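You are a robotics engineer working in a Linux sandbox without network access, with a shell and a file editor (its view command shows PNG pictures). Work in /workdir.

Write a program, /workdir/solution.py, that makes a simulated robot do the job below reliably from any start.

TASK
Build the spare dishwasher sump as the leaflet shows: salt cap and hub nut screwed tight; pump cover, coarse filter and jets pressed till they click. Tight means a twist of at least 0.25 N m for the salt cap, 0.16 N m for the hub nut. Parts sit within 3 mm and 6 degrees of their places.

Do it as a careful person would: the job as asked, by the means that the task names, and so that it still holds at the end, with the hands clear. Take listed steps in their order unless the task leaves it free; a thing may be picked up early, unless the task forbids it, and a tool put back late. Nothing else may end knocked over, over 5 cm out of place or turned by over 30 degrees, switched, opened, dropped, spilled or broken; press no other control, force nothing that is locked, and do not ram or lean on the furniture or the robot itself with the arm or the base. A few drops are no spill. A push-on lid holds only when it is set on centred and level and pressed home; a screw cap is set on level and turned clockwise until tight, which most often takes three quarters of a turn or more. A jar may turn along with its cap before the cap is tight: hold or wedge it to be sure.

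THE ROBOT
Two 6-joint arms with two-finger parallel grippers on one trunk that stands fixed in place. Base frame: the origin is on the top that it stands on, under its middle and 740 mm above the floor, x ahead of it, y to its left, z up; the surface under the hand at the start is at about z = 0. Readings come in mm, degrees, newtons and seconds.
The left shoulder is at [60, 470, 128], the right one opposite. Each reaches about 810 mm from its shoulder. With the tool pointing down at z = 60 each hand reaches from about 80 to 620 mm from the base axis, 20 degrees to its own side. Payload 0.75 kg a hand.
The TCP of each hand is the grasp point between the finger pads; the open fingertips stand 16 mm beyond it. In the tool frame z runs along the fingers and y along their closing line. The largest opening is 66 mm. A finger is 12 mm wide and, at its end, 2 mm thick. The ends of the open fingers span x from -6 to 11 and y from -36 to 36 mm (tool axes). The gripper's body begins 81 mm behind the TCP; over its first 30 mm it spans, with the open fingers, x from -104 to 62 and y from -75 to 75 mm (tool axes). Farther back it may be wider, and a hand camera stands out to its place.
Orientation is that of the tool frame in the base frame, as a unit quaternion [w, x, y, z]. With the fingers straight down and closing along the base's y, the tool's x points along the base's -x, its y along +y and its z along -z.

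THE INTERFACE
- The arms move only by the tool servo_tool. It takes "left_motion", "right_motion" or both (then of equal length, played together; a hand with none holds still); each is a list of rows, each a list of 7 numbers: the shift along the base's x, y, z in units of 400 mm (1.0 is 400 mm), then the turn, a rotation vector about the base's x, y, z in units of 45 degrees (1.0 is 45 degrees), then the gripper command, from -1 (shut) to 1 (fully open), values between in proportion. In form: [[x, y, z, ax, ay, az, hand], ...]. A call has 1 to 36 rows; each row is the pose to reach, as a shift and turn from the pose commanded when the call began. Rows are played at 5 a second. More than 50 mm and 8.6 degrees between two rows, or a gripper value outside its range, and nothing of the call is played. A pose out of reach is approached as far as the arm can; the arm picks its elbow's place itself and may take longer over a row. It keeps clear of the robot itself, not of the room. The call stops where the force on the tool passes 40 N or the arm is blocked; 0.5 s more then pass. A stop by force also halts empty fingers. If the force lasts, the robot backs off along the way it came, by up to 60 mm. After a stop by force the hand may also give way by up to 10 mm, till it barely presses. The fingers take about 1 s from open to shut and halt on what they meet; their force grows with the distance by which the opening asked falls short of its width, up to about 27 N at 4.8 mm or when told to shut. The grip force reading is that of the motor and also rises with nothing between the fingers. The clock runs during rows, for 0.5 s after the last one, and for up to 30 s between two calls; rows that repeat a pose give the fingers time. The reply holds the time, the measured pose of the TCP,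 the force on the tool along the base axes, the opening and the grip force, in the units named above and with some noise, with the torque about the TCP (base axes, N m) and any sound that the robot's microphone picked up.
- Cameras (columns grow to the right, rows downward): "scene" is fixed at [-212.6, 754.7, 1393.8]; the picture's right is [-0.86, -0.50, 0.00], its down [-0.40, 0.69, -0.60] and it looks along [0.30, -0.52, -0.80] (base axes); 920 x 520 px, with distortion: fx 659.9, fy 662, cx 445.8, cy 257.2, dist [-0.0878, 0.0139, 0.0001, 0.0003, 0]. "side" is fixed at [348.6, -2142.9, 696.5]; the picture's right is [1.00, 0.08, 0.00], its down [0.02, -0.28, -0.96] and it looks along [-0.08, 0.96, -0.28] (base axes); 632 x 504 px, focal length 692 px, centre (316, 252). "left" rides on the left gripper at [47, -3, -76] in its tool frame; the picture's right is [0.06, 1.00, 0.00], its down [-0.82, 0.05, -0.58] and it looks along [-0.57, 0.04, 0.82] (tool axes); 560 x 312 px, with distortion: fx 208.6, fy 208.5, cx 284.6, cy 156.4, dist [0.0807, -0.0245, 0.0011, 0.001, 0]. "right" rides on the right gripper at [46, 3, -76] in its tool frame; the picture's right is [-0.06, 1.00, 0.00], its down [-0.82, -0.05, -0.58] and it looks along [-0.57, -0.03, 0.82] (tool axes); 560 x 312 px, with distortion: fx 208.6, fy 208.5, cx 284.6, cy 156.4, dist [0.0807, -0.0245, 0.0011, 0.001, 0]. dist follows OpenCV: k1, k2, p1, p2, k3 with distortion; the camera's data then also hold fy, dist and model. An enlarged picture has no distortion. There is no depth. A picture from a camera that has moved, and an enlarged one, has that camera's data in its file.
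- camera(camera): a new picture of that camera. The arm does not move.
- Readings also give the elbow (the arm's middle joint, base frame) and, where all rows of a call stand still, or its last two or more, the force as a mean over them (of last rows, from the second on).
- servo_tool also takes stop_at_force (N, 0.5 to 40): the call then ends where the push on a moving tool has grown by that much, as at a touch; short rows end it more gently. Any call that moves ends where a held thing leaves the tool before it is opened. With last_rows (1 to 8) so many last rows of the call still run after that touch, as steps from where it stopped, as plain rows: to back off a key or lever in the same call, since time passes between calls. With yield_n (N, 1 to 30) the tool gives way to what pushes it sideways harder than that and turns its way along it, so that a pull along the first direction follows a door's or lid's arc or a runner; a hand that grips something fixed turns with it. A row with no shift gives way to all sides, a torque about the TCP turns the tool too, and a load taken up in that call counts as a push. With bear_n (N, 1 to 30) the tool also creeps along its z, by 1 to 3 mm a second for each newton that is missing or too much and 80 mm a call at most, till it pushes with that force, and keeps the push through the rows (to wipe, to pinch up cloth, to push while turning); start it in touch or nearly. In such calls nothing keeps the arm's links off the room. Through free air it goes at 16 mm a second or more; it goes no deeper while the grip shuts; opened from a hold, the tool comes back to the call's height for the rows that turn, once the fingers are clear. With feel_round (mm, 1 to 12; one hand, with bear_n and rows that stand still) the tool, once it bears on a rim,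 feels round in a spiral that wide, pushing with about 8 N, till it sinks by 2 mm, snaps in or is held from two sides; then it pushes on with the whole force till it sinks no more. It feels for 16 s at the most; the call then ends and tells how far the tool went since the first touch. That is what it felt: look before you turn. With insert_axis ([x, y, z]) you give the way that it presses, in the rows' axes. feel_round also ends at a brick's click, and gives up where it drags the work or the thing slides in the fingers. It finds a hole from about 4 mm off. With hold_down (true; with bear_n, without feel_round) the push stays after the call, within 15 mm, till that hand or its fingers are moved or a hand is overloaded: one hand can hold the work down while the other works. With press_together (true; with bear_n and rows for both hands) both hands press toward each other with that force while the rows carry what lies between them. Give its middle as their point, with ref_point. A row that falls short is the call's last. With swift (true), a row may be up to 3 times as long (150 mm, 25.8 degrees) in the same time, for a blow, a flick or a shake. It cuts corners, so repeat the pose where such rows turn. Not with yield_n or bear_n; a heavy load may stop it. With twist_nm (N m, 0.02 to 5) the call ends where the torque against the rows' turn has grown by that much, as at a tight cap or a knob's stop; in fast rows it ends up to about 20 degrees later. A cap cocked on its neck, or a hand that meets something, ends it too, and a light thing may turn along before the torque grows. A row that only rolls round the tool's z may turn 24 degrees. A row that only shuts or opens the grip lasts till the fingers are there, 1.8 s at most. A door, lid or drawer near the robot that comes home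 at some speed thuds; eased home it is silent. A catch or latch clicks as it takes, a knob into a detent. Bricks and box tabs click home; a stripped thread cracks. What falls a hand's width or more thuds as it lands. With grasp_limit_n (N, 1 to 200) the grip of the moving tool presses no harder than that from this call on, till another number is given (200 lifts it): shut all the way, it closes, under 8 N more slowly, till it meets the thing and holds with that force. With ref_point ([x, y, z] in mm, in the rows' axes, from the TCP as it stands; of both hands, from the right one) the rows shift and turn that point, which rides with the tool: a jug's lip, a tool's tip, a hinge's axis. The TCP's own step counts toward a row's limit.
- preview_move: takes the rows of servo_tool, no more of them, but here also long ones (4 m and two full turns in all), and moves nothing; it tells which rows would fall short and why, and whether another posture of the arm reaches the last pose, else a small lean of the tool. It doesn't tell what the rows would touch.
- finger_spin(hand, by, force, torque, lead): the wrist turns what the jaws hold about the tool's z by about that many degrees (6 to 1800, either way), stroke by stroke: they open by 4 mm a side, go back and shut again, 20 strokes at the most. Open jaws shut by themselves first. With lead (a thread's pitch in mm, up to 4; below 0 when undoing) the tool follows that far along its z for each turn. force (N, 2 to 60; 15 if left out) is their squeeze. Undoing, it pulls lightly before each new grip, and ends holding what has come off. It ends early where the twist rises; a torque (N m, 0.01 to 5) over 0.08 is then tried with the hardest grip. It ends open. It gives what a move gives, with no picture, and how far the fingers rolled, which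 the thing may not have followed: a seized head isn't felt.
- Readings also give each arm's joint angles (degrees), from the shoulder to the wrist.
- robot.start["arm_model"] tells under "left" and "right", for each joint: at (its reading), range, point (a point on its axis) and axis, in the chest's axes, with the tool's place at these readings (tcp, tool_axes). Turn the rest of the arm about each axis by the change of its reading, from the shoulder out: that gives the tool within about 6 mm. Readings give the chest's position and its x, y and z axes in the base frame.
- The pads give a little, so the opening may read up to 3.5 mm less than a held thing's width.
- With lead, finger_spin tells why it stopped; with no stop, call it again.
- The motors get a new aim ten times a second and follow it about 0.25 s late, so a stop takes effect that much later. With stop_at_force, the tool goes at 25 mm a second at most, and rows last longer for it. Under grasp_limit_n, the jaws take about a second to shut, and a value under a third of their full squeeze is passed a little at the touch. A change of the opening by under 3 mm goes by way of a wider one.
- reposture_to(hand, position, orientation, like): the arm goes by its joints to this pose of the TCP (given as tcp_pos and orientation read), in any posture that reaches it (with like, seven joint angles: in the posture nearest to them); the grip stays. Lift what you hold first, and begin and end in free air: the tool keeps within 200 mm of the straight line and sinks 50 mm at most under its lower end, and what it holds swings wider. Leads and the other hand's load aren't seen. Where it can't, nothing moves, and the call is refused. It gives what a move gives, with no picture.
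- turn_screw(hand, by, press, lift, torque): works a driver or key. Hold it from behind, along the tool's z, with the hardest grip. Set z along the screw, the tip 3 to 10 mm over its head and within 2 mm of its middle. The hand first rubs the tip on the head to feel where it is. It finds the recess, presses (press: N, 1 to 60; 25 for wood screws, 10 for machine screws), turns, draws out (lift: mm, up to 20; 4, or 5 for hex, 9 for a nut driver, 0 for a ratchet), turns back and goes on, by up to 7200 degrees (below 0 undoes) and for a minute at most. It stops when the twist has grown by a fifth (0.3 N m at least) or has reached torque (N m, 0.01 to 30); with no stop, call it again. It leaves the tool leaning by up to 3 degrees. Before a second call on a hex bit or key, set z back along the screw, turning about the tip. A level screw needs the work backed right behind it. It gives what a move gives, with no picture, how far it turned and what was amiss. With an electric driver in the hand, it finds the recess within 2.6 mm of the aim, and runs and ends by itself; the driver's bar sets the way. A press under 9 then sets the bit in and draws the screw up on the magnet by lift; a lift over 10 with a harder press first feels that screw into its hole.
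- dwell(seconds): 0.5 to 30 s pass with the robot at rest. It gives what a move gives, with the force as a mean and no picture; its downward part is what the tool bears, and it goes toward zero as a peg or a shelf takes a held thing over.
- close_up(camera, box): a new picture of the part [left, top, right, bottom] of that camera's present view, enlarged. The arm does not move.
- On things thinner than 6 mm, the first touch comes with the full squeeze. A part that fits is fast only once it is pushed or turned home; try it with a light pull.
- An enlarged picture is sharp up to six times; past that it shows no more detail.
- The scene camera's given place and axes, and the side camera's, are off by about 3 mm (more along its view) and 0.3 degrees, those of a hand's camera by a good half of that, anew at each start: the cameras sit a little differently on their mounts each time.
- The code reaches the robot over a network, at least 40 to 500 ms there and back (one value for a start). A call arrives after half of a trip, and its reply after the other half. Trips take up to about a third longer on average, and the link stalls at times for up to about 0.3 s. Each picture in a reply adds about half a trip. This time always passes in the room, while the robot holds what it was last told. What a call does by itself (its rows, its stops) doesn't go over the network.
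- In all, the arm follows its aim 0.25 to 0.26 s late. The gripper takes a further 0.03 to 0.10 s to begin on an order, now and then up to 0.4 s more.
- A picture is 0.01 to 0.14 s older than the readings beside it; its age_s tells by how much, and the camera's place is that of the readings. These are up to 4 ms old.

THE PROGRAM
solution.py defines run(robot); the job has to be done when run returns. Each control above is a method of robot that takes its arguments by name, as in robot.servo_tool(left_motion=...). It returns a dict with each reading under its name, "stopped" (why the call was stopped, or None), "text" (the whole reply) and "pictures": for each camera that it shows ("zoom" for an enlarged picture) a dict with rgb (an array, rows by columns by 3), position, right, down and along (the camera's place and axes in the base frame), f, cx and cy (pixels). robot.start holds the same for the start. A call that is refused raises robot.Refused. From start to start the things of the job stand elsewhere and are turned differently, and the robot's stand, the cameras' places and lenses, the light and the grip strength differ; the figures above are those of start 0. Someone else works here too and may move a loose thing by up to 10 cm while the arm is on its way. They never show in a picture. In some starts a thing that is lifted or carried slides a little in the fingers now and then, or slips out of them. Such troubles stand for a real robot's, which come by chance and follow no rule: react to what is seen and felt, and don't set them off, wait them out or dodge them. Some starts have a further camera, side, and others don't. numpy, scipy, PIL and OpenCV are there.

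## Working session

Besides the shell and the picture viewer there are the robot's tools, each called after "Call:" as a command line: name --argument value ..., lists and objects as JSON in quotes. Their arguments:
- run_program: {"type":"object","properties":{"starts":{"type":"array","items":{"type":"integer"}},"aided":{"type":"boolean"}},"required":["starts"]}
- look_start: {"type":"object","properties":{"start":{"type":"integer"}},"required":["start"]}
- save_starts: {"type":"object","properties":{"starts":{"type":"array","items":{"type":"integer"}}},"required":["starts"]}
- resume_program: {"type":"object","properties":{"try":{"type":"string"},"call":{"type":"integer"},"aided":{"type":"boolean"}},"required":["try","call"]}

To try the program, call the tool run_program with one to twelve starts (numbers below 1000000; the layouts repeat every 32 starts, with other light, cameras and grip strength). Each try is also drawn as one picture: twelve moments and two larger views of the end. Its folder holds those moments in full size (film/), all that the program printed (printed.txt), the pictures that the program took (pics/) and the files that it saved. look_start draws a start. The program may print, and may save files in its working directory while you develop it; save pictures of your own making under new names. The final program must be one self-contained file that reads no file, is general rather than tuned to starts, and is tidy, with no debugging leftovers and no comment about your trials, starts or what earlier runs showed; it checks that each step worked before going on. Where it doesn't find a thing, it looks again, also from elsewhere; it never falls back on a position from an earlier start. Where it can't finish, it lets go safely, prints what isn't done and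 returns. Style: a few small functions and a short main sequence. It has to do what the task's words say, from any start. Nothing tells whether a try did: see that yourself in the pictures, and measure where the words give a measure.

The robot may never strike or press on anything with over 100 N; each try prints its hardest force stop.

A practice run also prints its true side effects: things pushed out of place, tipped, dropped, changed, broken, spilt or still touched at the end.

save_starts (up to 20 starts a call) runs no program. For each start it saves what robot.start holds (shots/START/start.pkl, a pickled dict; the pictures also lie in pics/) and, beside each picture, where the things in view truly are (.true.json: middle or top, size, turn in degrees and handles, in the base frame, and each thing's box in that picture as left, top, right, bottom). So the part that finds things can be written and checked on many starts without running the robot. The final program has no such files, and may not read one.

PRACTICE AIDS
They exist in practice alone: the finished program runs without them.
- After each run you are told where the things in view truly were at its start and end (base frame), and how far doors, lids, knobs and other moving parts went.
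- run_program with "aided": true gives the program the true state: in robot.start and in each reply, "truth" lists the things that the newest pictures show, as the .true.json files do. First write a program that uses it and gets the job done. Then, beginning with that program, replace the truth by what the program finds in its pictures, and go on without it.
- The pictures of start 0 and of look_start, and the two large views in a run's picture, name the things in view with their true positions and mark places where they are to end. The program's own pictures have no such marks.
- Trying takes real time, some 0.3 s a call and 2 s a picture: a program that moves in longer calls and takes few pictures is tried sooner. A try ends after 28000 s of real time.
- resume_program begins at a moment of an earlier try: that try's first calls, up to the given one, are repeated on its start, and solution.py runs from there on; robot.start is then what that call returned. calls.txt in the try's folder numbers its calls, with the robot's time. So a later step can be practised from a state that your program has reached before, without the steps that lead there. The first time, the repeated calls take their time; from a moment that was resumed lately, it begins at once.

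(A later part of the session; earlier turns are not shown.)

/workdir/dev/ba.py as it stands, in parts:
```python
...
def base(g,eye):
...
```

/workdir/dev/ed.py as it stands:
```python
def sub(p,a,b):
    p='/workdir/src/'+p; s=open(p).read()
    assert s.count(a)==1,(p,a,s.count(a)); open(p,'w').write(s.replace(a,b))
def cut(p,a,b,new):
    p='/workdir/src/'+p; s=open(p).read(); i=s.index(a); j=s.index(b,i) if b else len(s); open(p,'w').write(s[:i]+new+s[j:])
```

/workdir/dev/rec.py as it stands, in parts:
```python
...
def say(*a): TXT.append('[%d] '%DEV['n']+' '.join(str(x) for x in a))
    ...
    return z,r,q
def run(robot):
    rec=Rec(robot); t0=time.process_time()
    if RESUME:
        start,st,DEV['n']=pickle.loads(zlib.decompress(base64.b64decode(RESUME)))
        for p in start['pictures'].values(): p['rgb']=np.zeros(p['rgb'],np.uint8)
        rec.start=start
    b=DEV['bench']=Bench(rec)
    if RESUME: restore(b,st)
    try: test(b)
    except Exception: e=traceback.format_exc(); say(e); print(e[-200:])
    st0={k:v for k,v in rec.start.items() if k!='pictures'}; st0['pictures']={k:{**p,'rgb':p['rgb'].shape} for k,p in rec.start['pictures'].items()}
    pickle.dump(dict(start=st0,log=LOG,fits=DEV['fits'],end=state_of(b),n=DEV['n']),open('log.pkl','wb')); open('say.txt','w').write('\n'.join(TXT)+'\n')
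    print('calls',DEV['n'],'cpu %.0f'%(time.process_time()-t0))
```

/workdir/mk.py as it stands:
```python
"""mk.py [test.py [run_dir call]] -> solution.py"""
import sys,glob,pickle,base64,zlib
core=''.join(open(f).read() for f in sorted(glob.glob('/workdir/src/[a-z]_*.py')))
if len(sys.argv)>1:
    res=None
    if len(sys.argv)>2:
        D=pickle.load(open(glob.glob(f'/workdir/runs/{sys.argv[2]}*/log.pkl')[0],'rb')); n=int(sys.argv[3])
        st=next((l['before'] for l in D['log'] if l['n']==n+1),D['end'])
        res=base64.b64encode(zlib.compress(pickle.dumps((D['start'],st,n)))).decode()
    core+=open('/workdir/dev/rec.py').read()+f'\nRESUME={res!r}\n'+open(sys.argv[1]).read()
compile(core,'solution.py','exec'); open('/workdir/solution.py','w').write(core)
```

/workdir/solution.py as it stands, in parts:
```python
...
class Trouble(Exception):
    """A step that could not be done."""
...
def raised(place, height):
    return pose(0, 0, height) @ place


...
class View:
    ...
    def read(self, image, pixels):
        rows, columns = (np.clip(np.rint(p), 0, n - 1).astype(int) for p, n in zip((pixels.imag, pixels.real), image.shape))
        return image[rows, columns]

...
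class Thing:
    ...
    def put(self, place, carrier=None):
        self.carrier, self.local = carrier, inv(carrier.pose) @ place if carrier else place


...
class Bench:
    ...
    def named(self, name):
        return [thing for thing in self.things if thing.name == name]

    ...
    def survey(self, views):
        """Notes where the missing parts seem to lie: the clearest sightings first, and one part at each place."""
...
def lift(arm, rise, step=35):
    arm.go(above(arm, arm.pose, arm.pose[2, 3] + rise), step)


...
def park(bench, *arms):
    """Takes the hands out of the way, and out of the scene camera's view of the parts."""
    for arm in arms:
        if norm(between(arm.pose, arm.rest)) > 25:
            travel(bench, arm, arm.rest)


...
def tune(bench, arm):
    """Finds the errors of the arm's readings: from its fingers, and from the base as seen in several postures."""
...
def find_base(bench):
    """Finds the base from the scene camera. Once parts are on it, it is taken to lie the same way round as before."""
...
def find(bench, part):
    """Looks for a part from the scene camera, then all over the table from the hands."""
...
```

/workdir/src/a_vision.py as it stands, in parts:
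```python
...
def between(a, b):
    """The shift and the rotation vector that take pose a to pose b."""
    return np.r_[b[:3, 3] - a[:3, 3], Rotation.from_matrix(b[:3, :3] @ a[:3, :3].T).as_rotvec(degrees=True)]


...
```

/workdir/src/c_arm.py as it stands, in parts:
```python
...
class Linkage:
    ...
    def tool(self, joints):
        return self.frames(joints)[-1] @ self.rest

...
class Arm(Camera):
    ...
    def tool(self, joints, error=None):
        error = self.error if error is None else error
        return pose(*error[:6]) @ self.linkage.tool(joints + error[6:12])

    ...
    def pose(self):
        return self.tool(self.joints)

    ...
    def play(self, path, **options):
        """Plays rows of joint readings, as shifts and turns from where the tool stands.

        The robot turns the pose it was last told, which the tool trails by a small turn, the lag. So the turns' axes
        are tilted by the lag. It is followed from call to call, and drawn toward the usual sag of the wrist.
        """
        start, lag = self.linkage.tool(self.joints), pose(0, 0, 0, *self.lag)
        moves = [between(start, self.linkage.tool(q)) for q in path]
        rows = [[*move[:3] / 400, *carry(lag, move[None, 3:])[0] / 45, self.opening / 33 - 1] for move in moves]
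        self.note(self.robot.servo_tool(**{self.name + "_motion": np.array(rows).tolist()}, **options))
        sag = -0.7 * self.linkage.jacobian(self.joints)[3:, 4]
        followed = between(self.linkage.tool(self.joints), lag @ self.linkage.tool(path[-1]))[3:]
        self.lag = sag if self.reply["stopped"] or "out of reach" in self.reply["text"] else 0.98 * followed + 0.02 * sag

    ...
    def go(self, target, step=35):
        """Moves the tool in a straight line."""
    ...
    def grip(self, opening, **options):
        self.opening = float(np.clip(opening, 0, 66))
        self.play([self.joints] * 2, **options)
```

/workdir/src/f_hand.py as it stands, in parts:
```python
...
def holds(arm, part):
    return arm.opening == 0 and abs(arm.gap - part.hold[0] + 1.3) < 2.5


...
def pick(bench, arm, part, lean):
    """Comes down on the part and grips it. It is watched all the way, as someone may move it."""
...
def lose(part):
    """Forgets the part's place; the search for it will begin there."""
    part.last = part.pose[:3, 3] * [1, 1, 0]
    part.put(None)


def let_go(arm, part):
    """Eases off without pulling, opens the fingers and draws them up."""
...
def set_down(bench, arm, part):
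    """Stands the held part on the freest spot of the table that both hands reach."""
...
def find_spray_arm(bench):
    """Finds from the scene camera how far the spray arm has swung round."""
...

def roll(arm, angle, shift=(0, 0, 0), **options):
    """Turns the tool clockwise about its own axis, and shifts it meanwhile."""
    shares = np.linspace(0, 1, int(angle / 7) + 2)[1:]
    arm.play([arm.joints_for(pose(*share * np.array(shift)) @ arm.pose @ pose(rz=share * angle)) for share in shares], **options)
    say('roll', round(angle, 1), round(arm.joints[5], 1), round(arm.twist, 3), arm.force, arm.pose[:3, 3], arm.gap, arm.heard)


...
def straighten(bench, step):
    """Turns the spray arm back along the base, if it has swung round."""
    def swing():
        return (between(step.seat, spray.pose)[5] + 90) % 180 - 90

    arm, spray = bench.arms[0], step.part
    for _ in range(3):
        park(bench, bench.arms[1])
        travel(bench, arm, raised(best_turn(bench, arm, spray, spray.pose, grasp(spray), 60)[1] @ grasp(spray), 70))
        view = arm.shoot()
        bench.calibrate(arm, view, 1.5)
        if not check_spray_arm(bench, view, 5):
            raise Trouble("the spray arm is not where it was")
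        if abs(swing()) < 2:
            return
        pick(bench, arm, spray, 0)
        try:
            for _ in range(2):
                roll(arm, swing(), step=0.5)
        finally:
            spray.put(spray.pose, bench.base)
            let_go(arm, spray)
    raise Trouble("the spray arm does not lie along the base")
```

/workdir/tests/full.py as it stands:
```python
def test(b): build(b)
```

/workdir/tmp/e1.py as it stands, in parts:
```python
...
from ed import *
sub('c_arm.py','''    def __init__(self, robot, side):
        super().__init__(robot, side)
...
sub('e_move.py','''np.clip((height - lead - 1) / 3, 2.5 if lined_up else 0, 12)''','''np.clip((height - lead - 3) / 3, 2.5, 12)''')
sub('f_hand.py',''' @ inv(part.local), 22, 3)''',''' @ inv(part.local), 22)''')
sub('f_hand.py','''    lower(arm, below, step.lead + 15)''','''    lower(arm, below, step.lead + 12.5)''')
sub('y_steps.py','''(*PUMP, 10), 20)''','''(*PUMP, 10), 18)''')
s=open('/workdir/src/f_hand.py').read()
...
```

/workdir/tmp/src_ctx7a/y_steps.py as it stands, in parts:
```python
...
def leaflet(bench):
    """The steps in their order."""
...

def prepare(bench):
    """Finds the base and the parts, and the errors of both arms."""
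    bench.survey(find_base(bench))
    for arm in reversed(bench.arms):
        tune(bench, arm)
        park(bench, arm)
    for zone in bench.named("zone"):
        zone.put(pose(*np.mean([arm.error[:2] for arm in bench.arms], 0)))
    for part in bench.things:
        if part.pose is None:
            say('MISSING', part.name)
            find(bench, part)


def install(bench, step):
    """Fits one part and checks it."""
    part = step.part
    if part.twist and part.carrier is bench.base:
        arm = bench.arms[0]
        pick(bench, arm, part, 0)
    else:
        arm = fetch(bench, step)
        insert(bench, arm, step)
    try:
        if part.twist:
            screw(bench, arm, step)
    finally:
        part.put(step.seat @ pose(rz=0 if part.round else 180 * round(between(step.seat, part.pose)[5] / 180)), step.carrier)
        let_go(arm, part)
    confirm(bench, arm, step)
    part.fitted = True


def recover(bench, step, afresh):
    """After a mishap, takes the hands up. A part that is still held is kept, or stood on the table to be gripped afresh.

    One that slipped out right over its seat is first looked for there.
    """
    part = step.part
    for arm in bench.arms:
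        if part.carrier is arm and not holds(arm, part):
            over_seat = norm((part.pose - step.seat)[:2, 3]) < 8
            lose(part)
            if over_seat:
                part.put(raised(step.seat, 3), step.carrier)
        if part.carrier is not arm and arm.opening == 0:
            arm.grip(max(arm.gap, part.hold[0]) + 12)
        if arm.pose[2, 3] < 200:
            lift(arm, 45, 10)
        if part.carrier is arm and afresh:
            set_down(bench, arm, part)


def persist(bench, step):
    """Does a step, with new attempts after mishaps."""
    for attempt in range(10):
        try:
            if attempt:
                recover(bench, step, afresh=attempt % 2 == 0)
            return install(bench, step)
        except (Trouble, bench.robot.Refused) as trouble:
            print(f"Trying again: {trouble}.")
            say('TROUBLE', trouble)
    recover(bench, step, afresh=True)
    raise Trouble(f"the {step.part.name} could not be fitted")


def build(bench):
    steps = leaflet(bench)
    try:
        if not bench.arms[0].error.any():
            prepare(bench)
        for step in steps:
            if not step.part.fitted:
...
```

```bash
cd /workdir && cat > tmp/e.py <<'E'
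exec(open('/workdir/dev/ed.py').read())
sub('f_hand.py','roll(arm, swing(), step=0.5)','roll(arm, swing(), rows=15)')
sub('f_hand.py','''def roll(arm, angle, shift=(0, 0, 0), **options):
    """Turns the tool clockwise about its own axis, and shifts it meanwhile."""
    shares = np.linspace(0, 1, int(angle / 7) + 2)[1:]
''','''def roll(arm, angle, shift=(0, 0, 0), rows=1, **options):
    """Turns the tool clockwise about its own axis, in at least that many rows, and shifts it meanwhile."""
    shares = np.linspace(0, 1, max(rows, int(angle / 7) + 1) + 1)[1:]
''')
sub('c_arm.py','''        start, lag = self.linkage.tool(self.joints), pose(0, 0, 0, *self.lag)
''','''        if any(joints is None for joints in path):
            raise Trouble(f"the {self.name} arm is at the end of its reach")
        start, lag = self.linkage.tool(self.joints), pose(0, 0, 0, *self.lag)
''')
cut('y_steps.py','def prepare(','def install(','''def prepare(bench):
    """Finds the base and the parts, and the errors of both arms."""
    bench.survey(find_base(bench))
    for arm in reversed(bench.arms):
        tune(bench, arm)
        park(bench, arm)
    for zone in bench.named("zone"):
        zone.put(pose(*np.mean([arm.error[:2] for arm in bench.arms], 0)))
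    for part in bench.things:
        if part.pose is None:
            say('MISSING', part.name)
            with contextlib.suppress(Trouble):
                find(bench, part)


''')
cut('y_steps.py','def recover(',None,'''def recover(bench, step, afresh):
    """After a mishap, takes the hands up. A part that is still held is kept, or stood on the table to be gripped afresh.

    One that slipped out right over its seat is first looked for there.
    """
    part = step.part
    for arm in bench.arms:
        if part.carrier is arm and not holds(arm, part):
            over_seat = norm((part.pose - step.seat)[:2, 3]) < 8
            lose(part)
            if over_seat:
                part.put(raised(step.seat, 3), step.carrier)
        if part.carrier is not arm and arm.opening == 0:
            arm.grip(max(arm.gap, part.hold[0]) + 12)
        if arm.pose[2, 3] < 200:
            lift(arm, 45, 10)
        if part.carrier is arm and afresh:
            set_down(bench, arm, part)
    if afresh and bench.spray.fitted:
        find_spray_arm(bench)


def persist(bench, action, step):
    """Does a step, with new attempts after mishaps. If all of them fail, the part is let go."""
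    for attempt in range(10):
        try:
            if attempt:
                recover(bench, step, afresh=attempt % 2 == 0)
            return action(bench, step)
        except (Trouble, bench.robot.Refused) as trouble:
            print(f"Trying again: {trouble}.")
            say('TROUBLE', trouble)
    for _ in range(3):
        with contextlib.suppress(Trouble, bench.robot.Refused):
            recover(bench, step, afresh=step.part.carrier in bench.arms)
    raise Trouble(f"the {step.part.name} could not be put in its place")


def withdraw(bench):
    """Takes the hands clear of the work."""
    for arm in 2 * bench.arms:
        with contextlib.suppress(Trouble, bench.robot.Refused):
            park(bench, arm)


def run(robot):
    bench = Bench(robot)
    steps = leaflet(bench)
    try:
        prepare(bench)
        for step in steps:
            persist(bench, install, step)
        persist(bench, straighten, next(step for step in steps if step.part is bench.spray))
    except (Trouble, robot.Refused) as trouble:
        print(f"Stopped: {trouble}. Not fitted: {', '.join(step.part.name for step in steps if not step.part.fitted) or 'nothing'}.")
        say('GAVE UP', trouble)
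    withdraw(bench)
''')
p='/workdir/dev/rec.py'; s=open(p).read()
s=s.replace('''def run(robot):
    rec=Rec''','''_run,_prepare,_persist,_Bench=run,prepare,persist,Bench
def prepare(b):
    if not b.arms[0].error.any(): _prepare(b)
def persist(b,action,step):
    if action is not install or not step.part.fitted: _persist(b,action,step)
def build(b):
    global Bench
    Bench=lambda r:b
    try: _run(b.robot)
    finally: Bench=_Bench
def run(robot):
    rec=Rec''')
open(p,'w').write(s)
p='/workdir/mk.py'; s=open(p).read()
s=s.replace("compile(core","else:\n    core=''.join(l for l in core.splitlines(True) if not l.lstrip().startswith('say('))\ncompile(core")
open(p,'w').write(s)
E
python3 tmp/e.py; python3 mk.py && python3 -m pyflakes solution.py 2>&1 | head; python3 mk.py tests/full.py; (timeout 500 python3 dev/mock.py 8 > tmp/m8.txt 2>&1 &) ; timeout 500 python3 dev/mock.py 3 2>&1 | tail -12; sleep 20; grep -c . tmp/mock/8/say.txt; grep -h "TROUBLE\|GAVE\|Error" tmp/mock/{3,8}/say.txt
```

```text
python3.13: No module named pyflakes
[771] PLAN orange jet 15.1 right 12
[776] look43 orange jet [0. 0. 0. 0. 0. 0.] 0.9
[779] look36 orange jet [0. 0. 0. 0. 0. 0.] 0.9
[789] look33 orange jet [0. 0. 0. 0. 0. 0.] 0.9
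[795] spray [ 0. -0. 91.  0.  0.  0.] 0.9
[796] spray [ 0. -0. 91.  0.  0.  0.] 0.9
[796] hold orange jet 14.5 [ 0. -0.  0.  0.  0. -0.] [0.9, 0.9]
[805] seated orange jet [-0.   -0.   -1.13 -0.   -0.    0.  ] 0.0 snap
[808] spray [ 0. -0. 91.  0.  0.  0.] 0.9
[809] check orange jet [0. 0. 0. 0. 0. 0.] 0.9 snap base [361. -80.   1.]
[814] spray [ 0. -0. 91.  0.  0.  0.] 0.9

168
[201] TROUBLE the right hand has no free way to [ 94.  90. 126.]
```

```bash
cd /workdir && tail -12 runs/020_start119/say.txt | cut -c1-160; cat > tests/swing.py <<'E'
def test(b):
    arm,spray=b.arms[0],b.spray
    before=spray.local.copy()
    pick(b,arm,spray,0)
    roll(arm,-50,rows=20)
    spray.put(spray.pose,b.base); say('now',between(b.base.pose,spray.pose))
    let_go(arm,spray)
    spray.local=before
    build(b)
E
python3 - <<'E'
import pickle
D=pickle.load(open('/workdir/runs/020_start119/log.pkl','rb'))
print([(l['n'],l['stack'][-4:]) for l in D['log'] if 'straighten' in l['stack']][:3])
E
```

```text
[902] look33 orange jet [-0.03  0.06 -0.39  0.    0.   -0.  ] 0.8 1.0
[908] spray [ 0.11 -0.43 89.46  0.07 -0.07  5.81] 0.58
[909] spray [ 0.39  0.73 89.35  0.01 -0.06  5.02] 0.3
[909] hold orange jet 14.6 [-0.13 -0.16  0.54 -0.08  0.04 -0.03] [0.8, 0.83]
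[915] seated orange jet [-0.3  -0.46 -4.95 -0.61  0.07 -0.08] 0.0 snap
[918] spray [-0.11 -0.58 89.36  0.04 -0.07  6.41] 0.64
[919] check orange jet [ 1.38  0.04  1.16 -0.34  0.14 -0.  ] 0.95 snap base [336.09 -80.45  -2.06]
[924] spray [ 0.8  -0.38 89.43  0.01 -0.03  5.53] 0.5
[928] look43 spray arm [ 0.4  -0.14  6.77 -0.   -0.    0.59] 0.59 1.0
[931] look36 spray arm [-0.89 -0.42  0.92  0.    0.   -0.49] 0.55 1.0
[945] look33 spray arm [ 0.36  0.54 -5.61 -0.   -0.    0.88] 0.57 1.0
[945] GAVE UP the fingers did not get round the spray arm
[(920, ['straighten', 'travel', 'go', 'play']), (921, ['straighten', 'travel', 'go', 'play']), (922, ['travel', 'go', 'go', 'play'])]
```

```bash
cd /workdir && python3 mk.py tests/swing.py 020_start119 919 && echo ok
```

```text
ok
```

Call:
resume_program --try "020_start119" --call 919

```text
start 119: the program ran to its end; ended at 1625 s after 75 calls; force stops 0; side effects: none; picture: runs/022_start119/film.png
truly, at the start (base frame, mm): sump base middle [337.0, -80.0, 66.0], turned -92.0 degrees; pump impeller middle [239.0, -339.0, 14.0], turned -101.0 degrees; fine filter middle [172.0, 99.0, 25.0], turned -89.0 degrees; flat sieve middle [348.0, 179.0, 8.0], turned -117.0 degrees; salt seal middle [436.0, -321.0, 4.0], turned -83.0 degrees; thrust ring middle [286.0, -279.0, 5.0], turned -78.0 degrees; spray arm middle [169.0, -83.0, 12.0], turned -89.0 degrees; hub washer middle [356.0, -281.0, 4.0], turned -81.0 degrees; pump cover middle [153.0, -304.0, 14.0], turned -117.0 degrees; coarse filter middle [157.0, 202.0, 32.0], turned -85.0 degrees; salt cap middle [523.0, -354.0, 10.0], turned -98.0 degrees; hub nut middle [454.0, 152.0, 10.0], turned -79.0 degrees; blue jet middle [238.0,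 -260.0, 8.0], turned -97.0 degrees; blue jet middle [174.0, -389.0, 8.0], turned -54.0 degrees; blue jet middle [312.0, -344.0, 8.0], turned -67.0 degrees; blue jet middle [250.0, -406.0, 8.0], turned -117.0 degrees
truly, at the end (base frame, mm): sump base middle [337.0, -81.0, 66.0], turned -92.0 degrees; pump impeller middle [290.0, -154.0, 24.0], turned -43.0 degrees; fine filter middle [321.0, 5.0, 35.0], turned -73.0 degrees; flat sieve middle [321.0, 5.0, 48.0], turned -134.0 degrees; salt seal middle [379.0, -177.0, 44.0], turned -81.0 degrees; thrust ring middle [338.0, -81.0, 87.0], turned -85.0 degrees; spray arm middle [338.0, -81.0, 103.0], turned -91.0 degrees; hub washer middle [338.0, -81.0, 113.0], turned 97.0 degrees; pump cover middle [289.0, -155.0, 47.0], turned -150.0 degrees; coarse filter middle [321.0, 5.0, 46.0], turned -73.0 degrees; salt cap middle [379.0, -177.0, 58.0], turned -152.0 degrees; hub nut middle [338.0, -81.0, 128.0], turned -101.0 degrees; blue jet middle [340.0, 4.0, 115.0], turned 96.0 degrees; blue jet middle [339.0, -31.0, 115.0], turned 70.0 degrees; blue jet middle [337.0, -166.0, 115.0], turned -24.0 degrees; blue jet middle [337.0, -131.0, 115.0], turned -23.0 degrees
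Trying again: the spray arm is not where it was.
Trying again: the spray arm is not where it was.
calls 994 cpu 18
```

```bash
cd /workdir && cat runs/022_start119/say.txt | cut -c1-220
```

```text
[926] look43 spray arm [ 0.93  0.89  0.28  0.    0.   -0.03] 0.57
[929] look36 spray arm [ 0.21 -0.35  0.43  0.    0.   -0.85] 0.59
[943] look33 spray arm [ 0.09 -0.06  0.47 -0.   -0.    0.95] 0.62
[945] roll -50 -87.4 -0.169 [-5.2, -4.3, 7.9] [333.3  -78.41 108.45] 43.2 
[945] now [-0.79 -0.01 90.15 -0.74  0.08 55.56]
[951] spray [ 0.53  0.13 89.69  0.08 -0.04 -8.42] 0.02
[951] TROUBLE the spray arm is not where it was
[954] spray [ 0.87 -0.01 89.66  0.06 -0.03 13.8 ] 0.15
[954] TROUBLE the spray arm is not where it was
[958] swung [ 0.37 -8.8  -0.01 -0.05 -0.04 47.66] [0.06, 0.08, 0.08, 0.04, 0.08, 0.07, 0.11, 0.08, 0.09, 0.23, 0.25, 0.06, 0.09, 0.27, 0.35, 0.27, 0.09, 0.09]
[961] spray [ 0.4   0.49 89.39 -0.02 -0.04 54.99] 0.48
[966] look43 spray arm [-0.23  0.79  0.25  0.    0.   -0.95] 0.53
[969] look36 spray arm [-0.09 -0.29  0.26 -0.   -0.    1.16] 0.55
[984] look33 spray arm [-0.23 -0.23  0.47  0.    0.   -1.15] 0.57
[986] roll 54.0 -34.8 0.074 [1.4, 1.0, 5.0] [336.5  -79.15 108.31] 43.1 
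[987] roll 0.3 -34.6 0.046 [3.9, 4.5, 6.2] [336.6  -79.04 108.31] 43.1 
[992] spray [ 1.04 -0.14 90.42  0.42 -0.45  0.47] 0.61
```

View /workdir/runs/022_start119/film.png

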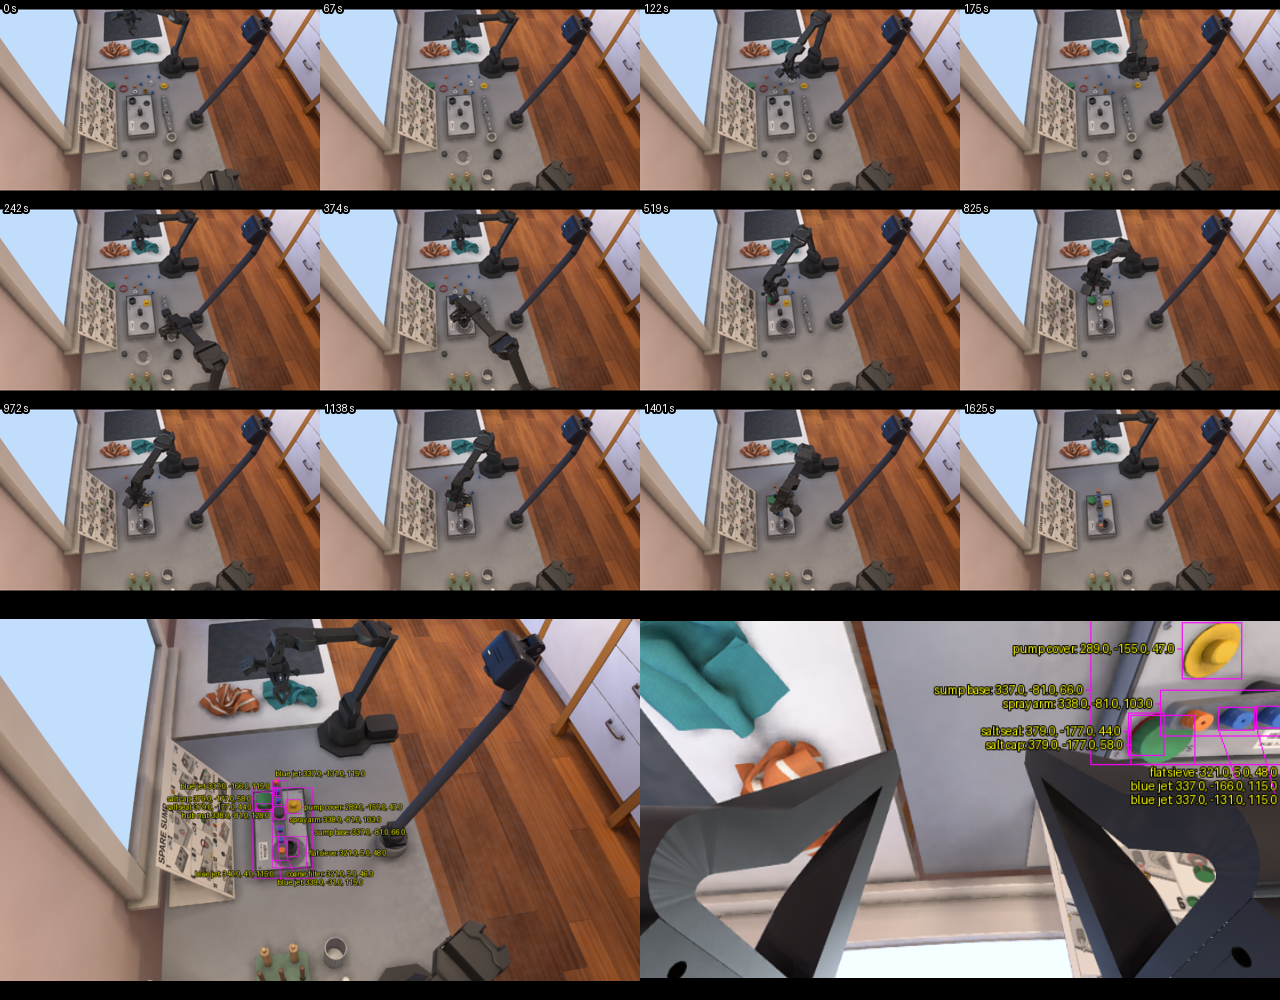

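```bash
cd /workdir && python3 mk.py tests/full.py && cp -r src tmp/src_ctx7b
```

```text
(no output)
```

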